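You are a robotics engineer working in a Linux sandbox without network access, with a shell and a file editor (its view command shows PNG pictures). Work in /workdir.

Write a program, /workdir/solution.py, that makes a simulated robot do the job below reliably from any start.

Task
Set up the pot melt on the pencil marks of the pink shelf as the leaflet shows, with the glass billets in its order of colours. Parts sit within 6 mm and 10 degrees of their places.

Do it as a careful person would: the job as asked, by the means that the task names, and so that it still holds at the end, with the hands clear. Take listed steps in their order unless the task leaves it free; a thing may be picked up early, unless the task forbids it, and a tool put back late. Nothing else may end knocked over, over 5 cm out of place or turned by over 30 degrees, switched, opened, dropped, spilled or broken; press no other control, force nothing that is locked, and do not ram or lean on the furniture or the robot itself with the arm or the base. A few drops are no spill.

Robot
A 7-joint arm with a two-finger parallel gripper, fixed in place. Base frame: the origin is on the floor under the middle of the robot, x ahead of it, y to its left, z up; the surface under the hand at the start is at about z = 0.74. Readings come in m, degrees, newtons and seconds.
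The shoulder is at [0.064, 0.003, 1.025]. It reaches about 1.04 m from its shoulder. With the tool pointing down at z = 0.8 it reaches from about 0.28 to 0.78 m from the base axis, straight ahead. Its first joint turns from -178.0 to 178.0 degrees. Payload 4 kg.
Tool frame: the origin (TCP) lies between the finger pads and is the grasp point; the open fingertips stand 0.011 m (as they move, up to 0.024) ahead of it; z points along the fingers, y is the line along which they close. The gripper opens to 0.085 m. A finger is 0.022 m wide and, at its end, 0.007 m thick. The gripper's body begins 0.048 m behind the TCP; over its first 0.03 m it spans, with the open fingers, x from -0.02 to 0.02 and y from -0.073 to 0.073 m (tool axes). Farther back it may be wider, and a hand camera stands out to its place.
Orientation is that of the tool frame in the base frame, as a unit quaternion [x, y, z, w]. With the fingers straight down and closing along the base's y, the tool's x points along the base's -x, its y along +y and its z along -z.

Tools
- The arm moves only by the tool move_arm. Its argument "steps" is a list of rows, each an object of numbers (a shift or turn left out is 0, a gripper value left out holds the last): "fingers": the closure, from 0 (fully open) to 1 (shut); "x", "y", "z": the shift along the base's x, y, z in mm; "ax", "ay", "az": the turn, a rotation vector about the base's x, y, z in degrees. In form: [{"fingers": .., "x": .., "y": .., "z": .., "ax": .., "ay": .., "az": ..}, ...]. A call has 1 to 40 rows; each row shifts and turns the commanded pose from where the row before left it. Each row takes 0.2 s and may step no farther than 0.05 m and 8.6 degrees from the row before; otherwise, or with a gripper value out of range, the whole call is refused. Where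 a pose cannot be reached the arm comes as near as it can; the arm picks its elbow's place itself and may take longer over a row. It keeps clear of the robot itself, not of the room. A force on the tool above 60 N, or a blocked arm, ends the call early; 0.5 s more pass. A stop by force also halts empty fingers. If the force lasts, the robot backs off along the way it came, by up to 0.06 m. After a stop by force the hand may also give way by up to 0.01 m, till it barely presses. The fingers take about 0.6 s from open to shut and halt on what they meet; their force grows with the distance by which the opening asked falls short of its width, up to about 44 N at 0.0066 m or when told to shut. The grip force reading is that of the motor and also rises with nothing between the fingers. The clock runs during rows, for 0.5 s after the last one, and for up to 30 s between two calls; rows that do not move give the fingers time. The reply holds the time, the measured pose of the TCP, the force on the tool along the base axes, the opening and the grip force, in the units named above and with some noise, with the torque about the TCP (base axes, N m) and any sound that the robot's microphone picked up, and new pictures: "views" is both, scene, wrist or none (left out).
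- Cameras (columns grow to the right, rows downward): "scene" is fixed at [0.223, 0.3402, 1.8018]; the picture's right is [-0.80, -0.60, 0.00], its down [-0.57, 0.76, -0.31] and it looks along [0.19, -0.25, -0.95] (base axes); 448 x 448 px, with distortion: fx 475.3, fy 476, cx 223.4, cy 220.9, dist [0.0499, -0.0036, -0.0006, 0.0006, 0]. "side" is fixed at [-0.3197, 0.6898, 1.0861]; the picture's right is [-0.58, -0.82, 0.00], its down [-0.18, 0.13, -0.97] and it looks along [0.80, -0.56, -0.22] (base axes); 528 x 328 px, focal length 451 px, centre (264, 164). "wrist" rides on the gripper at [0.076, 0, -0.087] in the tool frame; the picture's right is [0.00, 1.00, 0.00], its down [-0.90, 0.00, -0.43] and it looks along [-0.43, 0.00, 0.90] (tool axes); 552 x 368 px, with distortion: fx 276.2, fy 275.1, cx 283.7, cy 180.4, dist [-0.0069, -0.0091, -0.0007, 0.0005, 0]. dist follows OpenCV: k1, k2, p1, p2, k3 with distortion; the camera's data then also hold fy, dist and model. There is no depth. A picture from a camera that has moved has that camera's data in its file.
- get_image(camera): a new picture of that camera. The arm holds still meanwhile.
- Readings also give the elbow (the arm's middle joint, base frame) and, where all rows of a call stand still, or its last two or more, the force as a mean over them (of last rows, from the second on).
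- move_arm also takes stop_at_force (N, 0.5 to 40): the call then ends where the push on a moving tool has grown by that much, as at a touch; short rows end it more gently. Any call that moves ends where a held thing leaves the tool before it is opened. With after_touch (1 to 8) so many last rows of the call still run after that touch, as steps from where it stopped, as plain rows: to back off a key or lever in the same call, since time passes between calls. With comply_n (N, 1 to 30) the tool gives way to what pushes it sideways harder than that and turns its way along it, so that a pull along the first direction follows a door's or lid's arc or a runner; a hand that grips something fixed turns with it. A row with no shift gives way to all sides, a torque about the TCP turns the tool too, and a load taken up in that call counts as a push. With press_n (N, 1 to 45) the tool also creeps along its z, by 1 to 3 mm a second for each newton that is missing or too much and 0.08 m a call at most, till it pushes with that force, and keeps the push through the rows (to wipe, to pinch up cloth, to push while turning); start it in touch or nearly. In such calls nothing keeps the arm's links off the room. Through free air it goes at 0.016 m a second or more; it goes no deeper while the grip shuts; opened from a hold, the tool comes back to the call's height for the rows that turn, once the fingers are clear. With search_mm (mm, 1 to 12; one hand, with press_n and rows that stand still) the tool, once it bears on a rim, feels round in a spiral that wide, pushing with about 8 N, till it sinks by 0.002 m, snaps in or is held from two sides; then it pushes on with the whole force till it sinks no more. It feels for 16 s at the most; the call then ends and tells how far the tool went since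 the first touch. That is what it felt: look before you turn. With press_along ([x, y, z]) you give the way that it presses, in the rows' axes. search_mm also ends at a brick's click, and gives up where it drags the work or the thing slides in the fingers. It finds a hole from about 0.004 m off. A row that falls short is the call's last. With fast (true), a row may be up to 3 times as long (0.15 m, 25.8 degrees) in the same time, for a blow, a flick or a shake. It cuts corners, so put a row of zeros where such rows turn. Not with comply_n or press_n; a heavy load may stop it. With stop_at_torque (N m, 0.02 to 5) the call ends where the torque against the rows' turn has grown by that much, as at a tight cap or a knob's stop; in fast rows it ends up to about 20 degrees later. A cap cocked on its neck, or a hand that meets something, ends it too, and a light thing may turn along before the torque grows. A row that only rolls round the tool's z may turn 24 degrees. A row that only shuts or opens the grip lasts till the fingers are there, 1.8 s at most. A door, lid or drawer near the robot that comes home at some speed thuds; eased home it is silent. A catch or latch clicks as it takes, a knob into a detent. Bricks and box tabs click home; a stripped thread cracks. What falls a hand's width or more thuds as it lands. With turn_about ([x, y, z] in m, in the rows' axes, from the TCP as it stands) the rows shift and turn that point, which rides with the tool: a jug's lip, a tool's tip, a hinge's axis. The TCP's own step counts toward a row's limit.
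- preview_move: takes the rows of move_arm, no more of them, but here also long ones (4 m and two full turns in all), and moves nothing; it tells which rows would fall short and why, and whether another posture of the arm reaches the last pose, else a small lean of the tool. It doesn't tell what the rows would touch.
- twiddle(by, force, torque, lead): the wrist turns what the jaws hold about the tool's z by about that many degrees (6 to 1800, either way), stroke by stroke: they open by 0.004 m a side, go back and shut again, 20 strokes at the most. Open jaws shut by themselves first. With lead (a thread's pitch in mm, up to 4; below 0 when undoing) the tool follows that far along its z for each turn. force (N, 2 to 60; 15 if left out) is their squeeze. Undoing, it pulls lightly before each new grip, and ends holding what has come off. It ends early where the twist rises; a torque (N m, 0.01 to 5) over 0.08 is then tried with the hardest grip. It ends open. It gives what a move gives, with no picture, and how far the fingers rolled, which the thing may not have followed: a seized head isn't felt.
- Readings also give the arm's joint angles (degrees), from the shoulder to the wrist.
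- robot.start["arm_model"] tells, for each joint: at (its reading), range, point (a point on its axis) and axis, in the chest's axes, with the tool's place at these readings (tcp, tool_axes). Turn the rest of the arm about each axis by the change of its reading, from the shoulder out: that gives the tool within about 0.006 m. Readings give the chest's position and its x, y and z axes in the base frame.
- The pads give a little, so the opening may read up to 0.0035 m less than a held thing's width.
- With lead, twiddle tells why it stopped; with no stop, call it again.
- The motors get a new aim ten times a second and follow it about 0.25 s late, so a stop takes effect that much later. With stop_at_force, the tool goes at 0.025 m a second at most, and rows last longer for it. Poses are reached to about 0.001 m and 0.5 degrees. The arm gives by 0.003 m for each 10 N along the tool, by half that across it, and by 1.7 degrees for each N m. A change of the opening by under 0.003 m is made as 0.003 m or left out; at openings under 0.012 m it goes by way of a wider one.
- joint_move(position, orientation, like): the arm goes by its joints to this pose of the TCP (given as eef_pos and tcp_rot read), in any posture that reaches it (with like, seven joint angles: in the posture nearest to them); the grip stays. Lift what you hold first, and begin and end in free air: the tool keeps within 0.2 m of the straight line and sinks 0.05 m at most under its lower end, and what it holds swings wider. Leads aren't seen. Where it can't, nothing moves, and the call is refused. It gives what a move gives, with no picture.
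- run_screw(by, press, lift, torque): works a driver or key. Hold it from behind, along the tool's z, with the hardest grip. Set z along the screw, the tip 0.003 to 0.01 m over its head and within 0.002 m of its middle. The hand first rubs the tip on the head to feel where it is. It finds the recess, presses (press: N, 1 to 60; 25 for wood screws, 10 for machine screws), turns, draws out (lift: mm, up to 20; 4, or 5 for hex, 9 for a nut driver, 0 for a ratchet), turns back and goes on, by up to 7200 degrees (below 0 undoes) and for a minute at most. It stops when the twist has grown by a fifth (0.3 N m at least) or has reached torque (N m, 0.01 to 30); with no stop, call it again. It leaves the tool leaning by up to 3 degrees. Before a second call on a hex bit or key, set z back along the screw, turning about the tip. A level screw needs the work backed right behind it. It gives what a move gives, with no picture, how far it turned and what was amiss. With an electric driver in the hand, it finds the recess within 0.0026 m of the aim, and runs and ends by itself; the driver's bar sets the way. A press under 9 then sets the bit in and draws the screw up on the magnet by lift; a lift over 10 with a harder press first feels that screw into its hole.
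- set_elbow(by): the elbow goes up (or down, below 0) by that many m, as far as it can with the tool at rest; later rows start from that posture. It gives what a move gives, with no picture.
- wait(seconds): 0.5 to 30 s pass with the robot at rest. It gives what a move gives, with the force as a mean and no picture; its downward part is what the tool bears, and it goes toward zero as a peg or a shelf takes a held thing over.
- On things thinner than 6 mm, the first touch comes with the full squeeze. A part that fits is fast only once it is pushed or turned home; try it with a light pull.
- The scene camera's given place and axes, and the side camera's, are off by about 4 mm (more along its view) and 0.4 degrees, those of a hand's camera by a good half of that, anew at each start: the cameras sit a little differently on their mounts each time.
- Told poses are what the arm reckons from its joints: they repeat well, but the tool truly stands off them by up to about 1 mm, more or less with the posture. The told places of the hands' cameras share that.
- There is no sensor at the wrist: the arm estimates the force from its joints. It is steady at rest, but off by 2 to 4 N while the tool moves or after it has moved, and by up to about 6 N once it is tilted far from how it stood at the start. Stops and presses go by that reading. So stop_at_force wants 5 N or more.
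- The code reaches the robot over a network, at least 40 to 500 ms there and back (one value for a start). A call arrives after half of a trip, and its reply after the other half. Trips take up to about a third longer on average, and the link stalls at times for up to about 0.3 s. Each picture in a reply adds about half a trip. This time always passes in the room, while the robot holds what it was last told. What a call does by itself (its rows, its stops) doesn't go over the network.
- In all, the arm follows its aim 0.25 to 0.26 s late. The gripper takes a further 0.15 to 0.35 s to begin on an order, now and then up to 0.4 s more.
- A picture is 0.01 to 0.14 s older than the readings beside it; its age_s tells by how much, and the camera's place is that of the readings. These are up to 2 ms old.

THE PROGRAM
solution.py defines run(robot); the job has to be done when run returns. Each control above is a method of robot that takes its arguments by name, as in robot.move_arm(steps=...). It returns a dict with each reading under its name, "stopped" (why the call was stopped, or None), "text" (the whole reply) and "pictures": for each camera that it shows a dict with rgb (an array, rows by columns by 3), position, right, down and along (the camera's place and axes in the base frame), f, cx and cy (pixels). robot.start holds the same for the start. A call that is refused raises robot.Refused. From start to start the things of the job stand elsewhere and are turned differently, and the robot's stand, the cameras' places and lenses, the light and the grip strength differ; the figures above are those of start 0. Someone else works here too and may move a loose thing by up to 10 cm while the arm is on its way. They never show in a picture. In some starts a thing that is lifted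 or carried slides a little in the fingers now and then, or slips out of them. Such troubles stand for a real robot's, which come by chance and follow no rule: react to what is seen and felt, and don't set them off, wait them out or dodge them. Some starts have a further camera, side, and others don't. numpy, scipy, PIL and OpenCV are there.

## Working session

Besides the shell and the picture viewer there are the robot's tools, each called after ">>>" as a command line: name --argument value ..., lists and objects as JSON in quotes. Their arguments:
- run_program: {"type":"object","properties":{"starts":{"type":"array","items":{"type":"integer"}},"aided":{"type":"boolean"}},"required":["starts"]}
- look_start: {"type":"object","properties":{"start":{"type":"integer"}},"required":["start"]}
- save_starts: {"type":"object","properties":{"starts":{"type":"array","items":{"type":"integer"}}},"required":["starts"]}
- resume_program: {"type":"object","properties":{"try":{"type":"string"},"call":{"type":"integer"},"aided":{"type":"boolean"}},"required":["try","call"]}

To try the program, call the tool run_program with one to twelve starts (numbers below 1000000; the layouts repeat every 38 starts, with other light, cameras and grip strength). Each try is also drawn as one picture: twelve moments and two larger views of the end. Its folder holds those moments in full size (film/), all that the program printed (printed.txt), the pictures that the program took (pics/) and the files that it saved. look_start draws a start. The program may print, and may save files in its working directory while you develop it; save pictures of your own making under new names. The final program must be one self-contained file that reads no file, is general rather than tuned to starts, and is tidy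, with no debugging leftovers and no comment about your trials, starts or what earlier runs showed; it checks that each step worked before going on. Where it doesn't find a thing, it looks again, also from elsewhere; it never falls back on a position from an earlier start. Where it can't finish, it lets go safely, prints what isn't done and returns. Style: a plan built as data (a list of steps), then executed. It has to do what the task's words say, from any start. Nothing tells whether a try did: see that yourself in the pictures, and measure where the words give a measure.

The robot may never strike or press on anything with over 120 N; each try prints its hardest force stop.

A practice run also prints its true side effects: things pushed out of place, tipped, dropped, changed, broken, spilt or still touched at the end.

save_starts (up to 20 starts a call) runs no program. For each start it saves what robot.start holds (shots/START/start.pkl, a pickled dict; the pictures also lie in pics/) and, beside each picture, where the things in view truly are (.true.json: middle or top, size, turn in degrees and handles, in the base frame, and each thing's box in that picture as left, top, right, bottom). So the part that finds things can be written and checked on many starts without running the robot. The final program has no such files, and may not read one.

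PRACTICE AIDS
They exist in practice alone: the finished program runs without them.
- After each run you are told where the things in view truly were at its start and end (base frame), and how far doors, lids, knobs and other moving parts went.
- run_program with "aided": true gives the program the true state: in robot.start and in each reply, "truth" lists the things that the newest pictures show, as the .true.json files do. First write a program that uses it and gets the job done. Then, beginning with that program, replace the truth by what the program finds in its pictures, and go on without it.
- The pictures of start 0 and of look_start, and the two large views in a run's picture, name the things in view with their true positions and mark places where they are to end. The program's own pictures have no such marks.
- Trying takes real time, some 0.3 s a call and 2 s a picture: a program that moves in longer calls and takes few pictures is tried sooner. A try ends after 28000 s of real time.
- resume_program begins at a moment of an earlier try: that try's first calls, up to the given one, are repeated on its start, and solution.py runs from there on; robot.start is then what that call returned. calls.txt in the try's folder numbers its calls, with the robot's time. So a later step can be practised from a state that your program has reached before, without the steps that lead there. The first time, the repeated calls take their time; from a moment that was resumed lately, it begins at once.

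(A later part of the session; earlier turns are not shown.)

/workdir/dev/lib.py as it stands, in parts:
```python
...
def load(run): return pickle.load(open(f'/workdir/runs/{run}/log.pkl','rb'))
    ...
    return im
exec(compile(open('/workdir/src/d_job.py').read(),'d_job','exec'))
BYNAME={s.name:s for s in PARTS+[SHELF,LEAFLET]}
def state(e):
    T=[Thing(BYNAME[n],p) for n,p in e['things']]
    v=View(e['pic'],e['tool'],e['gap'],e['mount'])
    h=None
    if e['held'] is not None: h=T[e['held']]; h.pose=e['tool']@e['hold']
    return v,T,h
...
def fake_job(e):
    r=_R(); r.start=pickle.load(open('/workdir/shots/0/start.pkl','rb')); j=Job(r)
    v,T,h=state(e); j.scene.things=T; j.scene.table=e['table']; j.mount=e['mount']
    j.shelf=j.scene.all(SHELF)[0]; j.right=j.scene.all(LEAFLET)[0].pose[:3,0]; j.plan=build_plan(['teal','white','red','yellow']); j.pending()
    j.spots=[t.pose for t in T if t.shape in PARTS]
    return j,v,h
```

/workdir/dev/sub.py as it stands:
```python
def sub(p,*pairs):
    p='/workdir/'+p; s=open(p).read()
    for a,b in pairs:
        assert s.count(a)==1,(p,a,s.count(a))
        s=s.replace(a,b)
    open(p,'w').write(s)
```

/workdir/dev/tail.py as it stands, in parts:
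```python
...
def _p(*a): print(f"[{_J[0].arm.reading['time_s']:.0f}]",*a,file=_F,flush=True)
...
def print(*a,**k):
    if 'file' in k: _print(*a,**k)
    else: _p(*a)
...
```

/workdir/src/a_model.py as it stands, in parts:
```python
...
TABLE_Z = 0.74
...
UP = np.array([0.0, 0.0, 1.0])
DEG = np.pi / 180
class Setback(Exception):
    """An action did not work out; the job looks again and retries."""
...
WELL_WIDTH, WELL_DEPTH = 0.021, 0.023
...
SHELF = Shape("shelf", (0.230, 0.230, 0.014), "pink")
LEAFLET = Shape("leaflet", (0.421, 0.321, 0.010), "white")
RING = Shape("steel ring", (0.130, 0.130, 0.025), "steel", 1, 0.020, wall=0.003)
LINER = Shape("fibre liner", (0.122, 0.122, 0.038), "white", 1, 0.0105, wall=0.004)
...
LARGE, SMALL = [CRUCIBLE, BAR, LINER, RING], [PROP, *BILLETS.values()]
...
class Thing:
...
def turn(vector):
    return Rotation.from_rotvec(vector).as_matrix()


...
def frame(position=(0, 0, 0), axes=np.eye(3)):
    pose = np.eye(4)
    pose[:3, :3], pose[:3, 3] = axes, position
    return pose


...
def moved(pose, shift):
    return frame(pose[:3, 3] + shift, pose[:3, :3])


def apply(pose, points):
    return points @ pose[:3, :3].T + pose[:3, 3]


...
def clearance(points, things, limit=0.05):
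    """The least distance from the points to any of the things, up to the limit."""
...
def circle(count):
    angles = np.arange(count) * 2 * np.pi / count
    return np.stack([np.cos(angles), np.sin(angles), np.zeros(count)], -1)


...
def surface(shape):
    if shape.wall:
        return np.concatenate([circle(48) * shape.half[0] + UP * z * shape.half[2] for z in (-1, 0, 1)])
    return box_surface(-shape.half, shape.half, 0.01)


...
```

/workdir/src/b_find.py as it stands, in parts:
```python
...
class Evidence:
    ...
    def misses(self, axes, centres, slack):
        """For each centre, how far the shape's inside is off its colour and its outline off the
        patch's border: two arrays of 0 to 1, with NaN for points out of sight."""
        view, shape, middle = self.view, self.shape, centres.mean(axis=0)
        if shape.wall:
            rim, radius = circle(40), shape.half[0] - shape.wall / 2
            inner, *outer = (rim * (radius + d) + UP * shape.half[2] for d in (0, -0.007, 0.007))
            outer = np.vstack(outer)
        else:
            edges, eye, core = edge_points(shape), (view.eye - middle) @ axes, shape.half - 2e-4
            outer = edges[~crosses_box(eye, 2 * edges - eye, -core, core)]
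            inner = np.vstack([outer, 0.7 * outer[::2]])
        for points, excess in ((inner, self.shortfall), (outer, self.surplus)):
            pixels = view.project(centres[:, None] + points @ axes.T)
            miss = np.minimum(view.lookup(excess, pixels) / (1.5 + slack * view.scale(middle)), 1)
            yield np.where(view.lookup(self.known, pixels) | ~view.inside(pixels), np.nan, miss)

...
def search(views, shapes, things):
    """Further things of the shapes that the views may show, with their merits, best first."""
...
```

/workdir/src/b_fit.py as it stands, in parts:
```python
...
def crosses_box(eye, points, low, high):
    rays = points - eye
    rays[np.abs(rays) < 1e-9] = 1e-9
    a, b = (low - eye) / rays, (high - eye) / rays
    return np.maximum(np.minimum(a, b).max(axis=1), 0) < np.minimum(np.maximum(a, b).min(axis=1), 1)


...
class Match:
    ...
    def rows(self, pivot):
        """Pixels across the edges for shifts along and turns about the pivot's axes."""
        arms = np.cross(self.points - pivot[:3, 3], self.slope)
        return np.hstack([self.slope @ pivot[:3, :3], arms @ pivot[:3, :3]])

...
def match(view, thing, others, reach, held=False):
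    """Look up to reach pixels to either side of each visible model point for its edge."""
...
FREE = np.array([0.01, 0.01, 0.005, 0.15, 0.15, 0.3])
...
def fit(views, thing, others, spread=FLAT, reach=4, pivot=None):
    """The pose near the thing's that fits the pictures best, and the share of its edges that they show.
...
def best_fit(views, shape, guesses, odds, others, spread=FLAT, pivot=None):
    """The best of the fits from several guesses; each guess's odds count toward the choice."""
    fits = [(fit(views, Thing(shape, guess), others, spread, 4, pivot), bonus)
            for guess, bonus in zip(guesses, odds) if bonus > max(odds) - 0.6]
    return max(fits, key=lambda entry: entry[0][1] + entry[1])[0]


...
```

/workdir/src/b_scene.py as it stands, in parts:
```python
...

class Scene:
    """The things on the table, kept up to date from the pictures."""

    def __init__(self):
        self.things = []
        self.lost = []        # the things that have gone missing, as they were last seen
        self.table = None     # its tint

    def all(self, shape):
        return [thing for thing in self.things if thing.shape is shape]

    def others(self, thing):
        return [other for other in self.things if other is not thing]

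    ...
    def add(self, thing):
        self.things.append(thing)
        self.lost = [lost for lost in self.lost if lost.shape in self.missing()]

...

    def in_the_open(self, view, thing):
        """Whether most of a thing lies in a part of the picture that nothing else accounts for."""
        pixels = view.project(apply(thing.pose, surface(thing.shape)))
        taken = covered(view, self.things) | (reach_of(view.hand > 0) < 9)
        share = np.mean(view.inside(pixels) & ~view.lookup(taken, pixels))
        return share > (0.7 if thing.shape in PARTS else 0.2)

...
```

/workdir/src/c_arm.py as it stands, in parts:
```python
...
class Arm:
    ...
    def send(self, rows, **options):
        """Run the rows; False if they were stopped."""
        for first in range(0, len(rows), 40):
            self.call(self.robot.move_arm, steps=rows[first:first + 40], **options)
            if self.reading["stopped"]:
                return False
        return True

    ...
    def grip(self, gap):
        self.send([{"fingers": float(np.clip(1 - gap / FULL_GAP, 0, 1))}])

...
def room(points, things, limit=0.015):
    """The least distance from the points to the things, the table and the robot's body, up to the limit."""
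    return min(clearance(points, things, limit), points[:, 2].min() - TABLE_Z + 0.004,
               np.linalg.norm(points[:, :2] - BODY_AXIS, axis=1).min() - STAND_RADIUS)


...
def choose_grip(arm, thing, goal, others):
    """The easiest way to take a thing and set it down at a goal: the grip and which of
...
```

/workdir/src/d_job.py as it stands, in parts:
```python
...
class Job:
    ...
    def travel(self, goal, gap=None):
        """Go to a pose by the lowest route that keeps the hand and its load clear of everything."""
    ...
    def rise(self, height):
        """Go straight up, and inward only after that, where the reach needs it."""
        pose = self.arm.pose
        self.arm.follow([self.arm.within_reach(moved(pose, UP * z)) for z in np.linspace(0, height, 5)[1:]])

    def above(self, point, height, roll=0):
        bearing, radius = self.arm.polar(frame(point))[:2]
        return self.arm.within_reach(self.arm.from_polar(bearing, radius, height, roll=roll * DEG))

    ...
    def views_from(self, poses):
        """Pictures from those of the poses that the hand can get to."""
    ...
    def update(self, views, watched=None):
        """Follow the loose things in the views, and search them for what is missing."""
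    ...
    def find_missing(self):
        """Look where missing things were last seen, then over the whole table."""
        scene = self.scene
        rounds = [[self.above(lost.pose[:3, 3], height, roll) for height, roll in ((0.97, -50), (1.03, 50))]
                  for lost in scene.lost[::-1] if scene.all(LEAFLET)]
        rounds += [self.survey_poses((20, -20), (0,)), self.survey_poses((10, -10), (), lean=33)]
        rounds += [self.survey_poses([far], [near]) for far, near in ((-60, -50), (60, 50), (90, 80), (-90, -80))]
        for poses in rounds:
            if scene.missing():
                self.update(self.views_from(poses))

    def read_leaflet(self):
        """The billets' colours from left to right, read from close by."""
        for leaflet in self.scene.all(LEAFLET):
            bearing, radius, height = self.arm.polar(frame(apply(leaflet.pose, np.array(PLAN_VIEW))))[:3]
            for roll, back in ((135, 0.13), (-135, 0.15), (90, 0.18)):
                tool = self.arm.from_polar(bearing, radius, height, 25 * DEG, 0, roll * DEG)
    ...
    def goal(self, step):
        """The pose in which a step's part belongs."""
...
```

View /workdir/v/a.png

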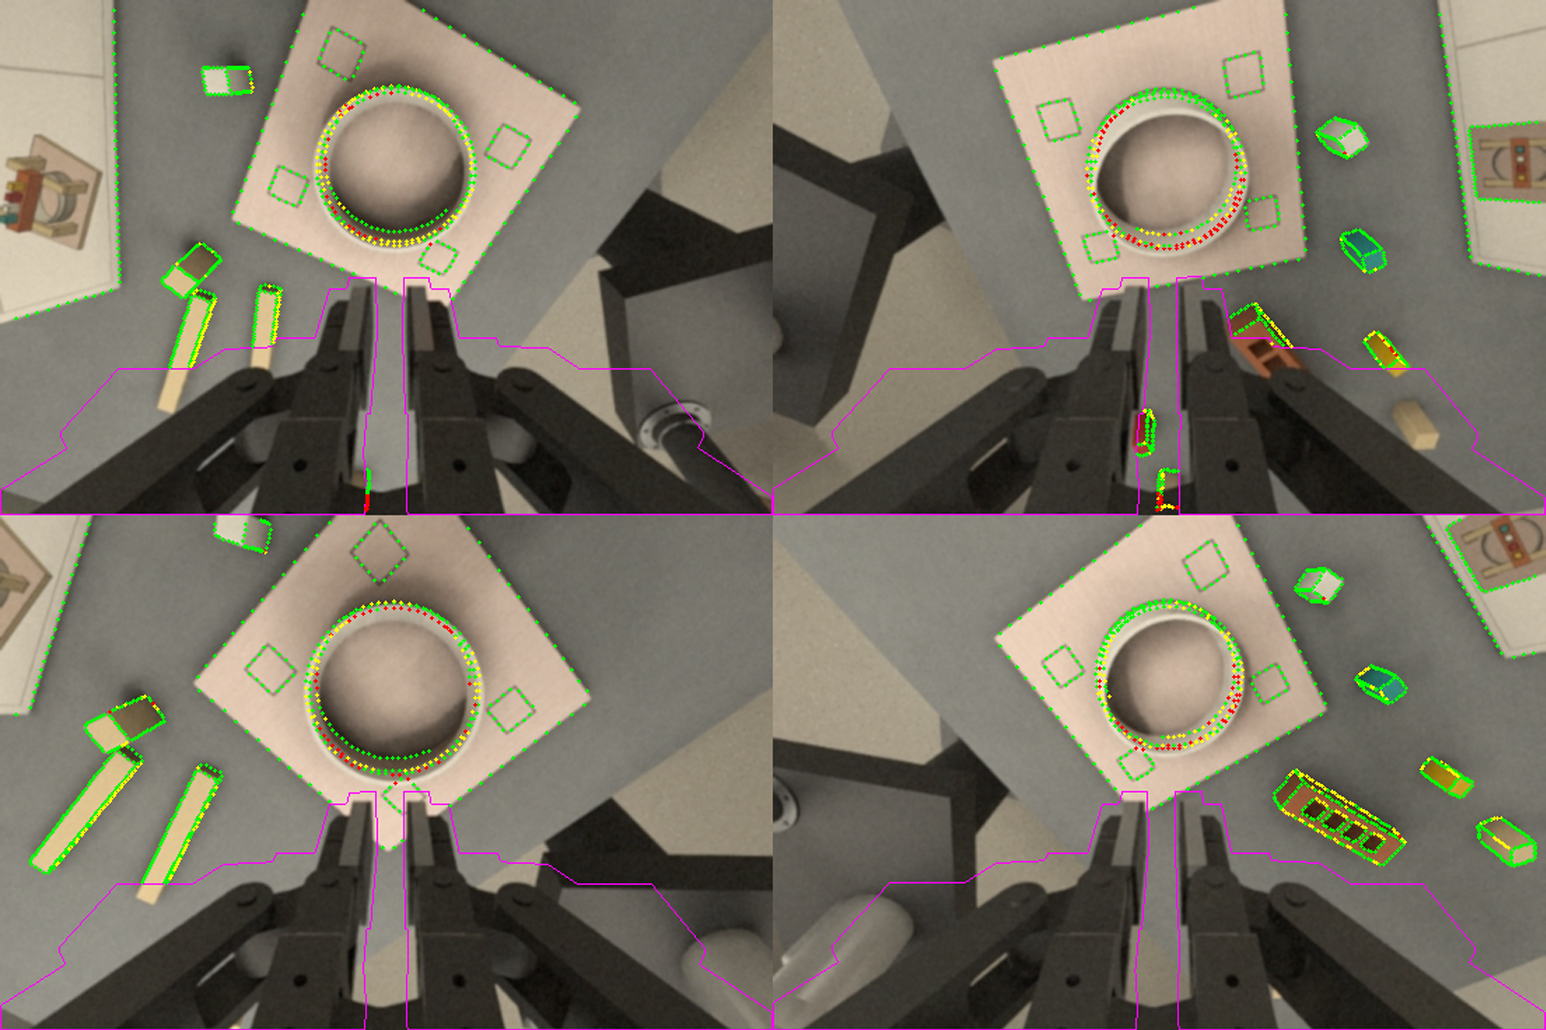

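```bash
cd /workdir; python - <<'EOF'
import glob,re,json,numpy as np
n=0; rows=[]
for d in sorted(glob.glob('runs/01[0-6]_*')+glob.glob('runs/023_*')):
    try: L=open(d+'/dev.txt').read().split('\n')
    except: continue
    n+=1
    for i,l in enumerate(L):
        if 'left the tool' in l or 'slipped out' in l:
            r=re.search(r'row (\d+)',l); m=re.search(r'tool (\[.*?\]) origin (\[.*?\])',L[i+1]); nm=re.search(r'LOST (.*?) \[',L[i+2]+L[i+1])
            if m:
                t,o=json.loads(m[1]),json.loads(m[2]); rows.append((d[-12:],nm and nm[1],r and r[1],round(np.hypot(t[0]-o[0],t[1]-o[1])),round(t[2]-o[2])))
            else: rows.append((d[-12:],nm and nm[1],r and r[1]))
print(n,len(rows)); 
for r in rows: print(*r)
EOF
```

```text
76 23
011_start112 bridge bar 5 2 85
011_start120 steel ring 5 63 81
011_start120 bridge bar 5 0 85
012_start128 prop 5 1 86
012_start132 bridge bar 4 1 82
013_start134 prop 8 199 85
015_start105 bridge bar 4 59 117
015_start145 steel ring 5 64 82
015_start149 bridge bar 4 8 81
016_start160 steel ring 5 63 81
016_start160 crucible 4 65 116
016_start161 steel ring 5 64 81
016_start164 steel ring 5 63 81
016_start164 prop 5 1 87
016_start167 bridge bar 5 0 84
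016_start167 crucible 5 2 82
016_start168 bridge bar 4 4 83
023_start169 prop 5 1 86
023_start169 prop 5 46 98
023_start169 prop 5 2 87
023_start171 fibre liner 15 273 107
023_start176 bridge bar 5 1 85
023_start176 bridge bar 5 0 86
```

```bash
cd /workdir/dev; cat > t64.py <<'EOF'
from lib import *
def fallen(thing, others):
    """Poses in which a thing may have come to rest on others, after a fall from its pose."""
    shape = thing.shape
    tilts = [np.zeros(3), *circle(8) * 10 * DEG, *circle(8) * 20 * DEG]
    base = [t for t in others if t.shape is SHELF]
    for tilt, x, y in itertools.product(tilts, *[np.arange(-2, 3) * 0.01] * 2):
        pose = frame(thing.pose[:3, 3] + (x, y, 0.03), turn(tilt) @ thing.pose[:3, :3])
        for ground in (others, base):
            drop = 0
            for _ in range(8):
                points = apply(pose, surface(shape))
                step = min(clearance(points, ground), points[:, 2].min() - TABLE_Z)
                if step < 0.003: break
                pose = moved(pose, -UP * step); drop += step
            if drop > 0.005: yield pose
L=load('023_start171')
for ks in ((16,17),(18,19),(16,17,18,19)):
    views=[state(L[k])[0] for k in ks]; T=state(L[ks[0]])[1]
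    lost=Thing(LINER,frame((0.3772,0.4008,0.8332)))
    t0=time.time(); G=list(fallen(lost,T)); t1=time.time()
    def rough(p):
        ms=[match(v,Thing(LINER,p),T,4) for v in views]
        return np.mean([np.mean(m.weight*np.exp(-(m.offset/3)**2)) if len(m.weight) else 0 for m in ms])
    sc=np.array([rough(p) for p in G]); t2=time.time()
    print(ks,len(G),round(t1-t0,1),round(t2-t1,1))
    for i in np.argsort(-sc)[:10]:
        p,s=fit(views,Thing(LINER,G[i]),T,FREE,6)
        print('  ',round(sc[i],2),G[i][:3,3]*1000,round(np.arccos(G[i][2,2])/DEG),'->',p[:3,3]*1000,round(np.arccos(p[2,2])/DEG),round(s,2))
EOF
python t64.py
```

```text
(16, 17) 850 0.3 3.8
   0.73 [387.2 400.8 773. ] 0 -> [386.21 400.28 775.23] 2 0.54
   0.68 [387.2 400.8 783.3] 10 -> [384.72 401.4  782.37] 12 0.58
   0.68 [387.2 400.8 783.3] 10 -> [388.38 401.2  783.87] 13 0.57
   0.67 [387.2 400.8 783.3] 10 -> [384.42 399.99 779.96] 7 0.57
   0.67 [377.2 400.8 783.3] 10 -> [379.74 401.58 787.9 ] 14 0.91
   0.67 [387.2 400.8 783.3] 10 -> [384.98 401.53 781.06] 8 0.52
   0.67 [387.2 400.8 783.3] 10 -> [387.04 401.12 779.95] 5 0.51
   0.67 [387.2 400.8 783.3] 10 -> [384.8  401.03 781.59] 12 0.57
   0.67 [387.2  400.8  792.72] 20 -> [386.99 400.85 788.01] 18 0.54
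   0.66 [387.2 400.8 783.3] 10 -> [384.43 401.04 783.44] 11 0.56
(18, 19) 850 0.4 3.9
   0.71 [387.2 400.8 773. ] 0 -> [385.62 399.4  774.44] 2 0.59
   0.71 [387.2 400.8 783.3] 10 -> [385.63 400.2  782.22] 10 0.55
   0.7 [377.2 400.8 783.3] 10 -> [379.73 401.51 788.34] 14 0.91
   0.7 [387.2 400.8 783.3] 10 -> [385.28 400.99 780.79] 11 0.54
   0.7 [387.2 400.8 783.3] 10 -> [387.95 401.   785.09] 10 0.57
   0.69 [377.2 400.8 783.3] 10 -> [379.72 401.52 788.33] 14 0.91
   0.69 [387.2 400.8 783.3] 10 -> [384.52 400.97 781.1 ] 12 0.57
   0.68 [377.2 400.8 783.3] 10 -> [377.76 401.59 787.31] 9 0.64
   0.68 [387.2 400.8 783.3] 10 -> [388.06 402.11 784.49] 11 0.56
   0.68 [387.2 400.8 783.3] 10 -> [384.47 401.47 782.37] 11 0.56
(16, 17, 18, 19) 850 0.3 8.0
   0.72 [387.2 400.8 773. ] 0 -> [386.06 400.17 774.55] 2 0.54
   0.69 [387.2 400.8 783.3] 10 -> [384.6  399.86 780.32] 8 0.56
   0.69 [387.2 400.8 783.3] 10 -> [388.12 401.21 785.74] 11 0.56
   0.69 [387.2 400.8 783.3] 10 -> [384.69 401.16 781.79] 12 0.58
   0.69 [377.2 400.8 783.3] 10 -> [379.73 401.54 788.15] 14 0.91
   0.69 [387.2 400.8 783.3] 10 -> [385.13 401.29 780.88] 10 0.53
   0.68 [387.2 400.8 783.3] 10 -> [384.43 401.4  783.06] 11 0.56
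   0.67 [387.2 400.8 783.3] 10 -> [387.4  402.06 783.87] 11 0.53
   0.67 [377.2 400.8 783.3] 10 -> [377.76 401.77 787.14] 9 0.59
   0.67 [387.2 400.8 783.3] 10 -> [384.82 400.99 781.03] 11 0.56
```

```bash
cd /workdir; cat > /tmp/ed.py <<'EOF'
import sys; sys.path.insert(0,'dev')
from sub import sub
sub('src/b_find.py',("""            outer = edges[~crosses_box(eye, 2 * edges - eye, -core, core)]
""","""            on_outline = ~crosses_box(eye, 2 * edges - eye, -core, core)
            outer = edges[on_outline] if on_outline.any() else edges
"""))
sub('src/b_scene.py',('''class Scene:
''','''def landings(thing, others):
    """Poses that a falling thing may end in: on top of the others, or leaning with its low end on the ground."""
    tilts = [np.zeros(3), *circle(8) * 10 * DEG, *circle(8) * 20 * DEG]
    shifts = [np.zeros(3), *circle(6) * 0.011, *circle(12) * 0.022]
    for tilt, shift in itertools.product(tilts, shifts):
        pose = frame(thing.pose[:3, 3] + shift + UP * 0.05, turn(tilt) @ thing.pose[:3, :3])
        for ground in (others, [other for other in others if other.shape is SHELF]):
            for _ in range(8):
                points = apply(pose, surface(thing.shape))
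                pose = moved(pose, -UP * max(min(clearance(points, ground) - 0.002, points[:, 2].min() - TABLE_Z), 0))
            yield pose


class Scene:
'''),
('''    def in_the_open(self, view, thing):
''','''    def find_fallen(self, views, lost):
        """Seek a lost thing on top of or leaning on the others, below where it was last seen."""
        guesses = list(landings(lost, self.things))
        pose, support = best_fit(views, lost.shape, guesses, [0] * len(guesses), self.things, FREE)
        thing = Thing(lost.shape, pose)
        if support > 0.72 and any(match(view, thing, self.things, 2).share > 0.5 for view in views):
            self.add(thing)

    def in_the_open(self, view, thing):
'''))
sub('src/d_job.py',('''        """Look where missing things were last seen, then over the whole table."""
        scene = self.scene
        rounds = [[self.above(lost.pose[:3, 3], height, roll) for height, roll in ((0.97, -50), (1.03, 50))]
                  for lost in scene.lost[::-1] if scene.all(LEAFLET)]
''','''        """Look where missing things were last seen, then over the whole table, then on top of the others."""
        def close_to(thing):
            return [self.above(thing.pose[:3, 3], height, roll) for height, roll in ((0.97, -50), (1.03, 50))]

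        scene = self.scene
        rounds = [close_to(lost) for lost in scene.lost[::-1] if scene.all(LEAFLET)]
'''),
('''                self.update(self.views_from(poses))

''','''                self.update(self.views_from(poses))
        for lost in scene.lost[::-1]:
            views = lost in scene.lost and lost.shape in LARGE and self.views_from(close_to(lost))
            if views:
                scene.find_fallen(views, lost)

'''))
EOF
python /tmp/ed.py
cat > dev/inject.py <<'EOF'
_set_down=Job.set_down; _todo=[]
def _inj(j,goal,socket=None):
    if not _todo:
        rng=np.random.default_rng(int(abs(j.shelf.pose[0,3])*1e6)); k=_KINDS[rng.integers(len(_KINDS))]
        _todo.append([k,rng.uniform(0.005,0.06),rng.uniform(0,6.3),rng.integers({'prop':4,'bridge bar':2,'billet':4}.get(k,1))])
        _p('PLAN',_todo)
    t=_todo[0]; load=j.load
    if t[0] and t[0] in load.thing.shape.name:
        t[3]-=1
        if t[3]<0:
            t[0]=None; entry=0.0 if not socket else WELL_DEPTH if socket.shape.wells else socket.shape.size[2]
            tool=moved(goal()@np.linalg.inv(load.hold),(t[1]*np.cos(t[2]),t[1]*np.sin(t[2]),entry+0.04))
            while room(apply(tool@load.hold,surface(load.thing.shape)),j.scene.others(load.thing))<0.012: tool=moved(tool,UP*0.005)
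            j.travel(tool); j.arm.grip(load.grip.width+0.012); j.arm.send([{}]*3); j.rise(0.03); j.arm.grip(0)
            load.hold=moved(load.hold,(0,0,0.03))
            raise Setback('injected: the held thing left the tool')
    return _set_down(j,goal,socket)
Job.set_down=_inj
_KINDS=['liner','liner','liner','bridge bar','bridge bar','crucible','crucible','prop','prop','billet']
EOF
cd dev; cat > t65.py <<'EOF'
from lib import *
L=load('023_start171')
for ks in ((16,17),(18,19)):
    views=[state(L[k])[0] for k in ks]; sc=Scene(); sc.things=state(L[ks[0]])[1]; sc.table=L[16]['table']
    lost=Thing(LINER,frame((0.3772,0.4008,0.8332))); t0=time.time()
    sc.find_fallen(views,lost); print([(t.pose[:3,3]*1000,np.arccos(t.pose[2,2])/DEG) for t in sc.all(LINER)],time.time()-t0)
    print(choose_grip(fake_job(L[16])[0].arm,sc.all(LINER)[0],frame((0.379,0.402,0.773)),sc.others(sc.all(LINER)[0])) is not None)
# false positives: ring alone on the shelf
for run in ('023_start170','023_start172','023_start174','023_start175'):
    L=load(run); k=[i for i,e in enumerate(L) if e['tag']=='transfer'][0]; v,T,h=state(L[k]); T=[t for t in T if t.shape is not LINER]
    ring=[t for t in T if t.shape is RING][0]; G=list(landings(Thing(LINER,moved(ring.pose,UP*0.06)),T))
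    print(run,best_fit([v],LINER,G,[0]*len(G),T,FREE)[1])
EOF
python t65.py; cd ..; ./build.sh dev/tail.py dev/inject.py
```

```text
[(array([379.73, 401.57, 787.96]), np.float64(13.75135095255547))] 16.55474853515625
True
[(array([379.73, 401.51, 788.35]), np.float64(13.9632820514024))] 16.449061155319214
True
023_start170 0.6238977539625284
023_start172 0.517499409183461
023_start174 0.6178946920600898
023_start175 0.6075870295040673
1635 solution.py
```

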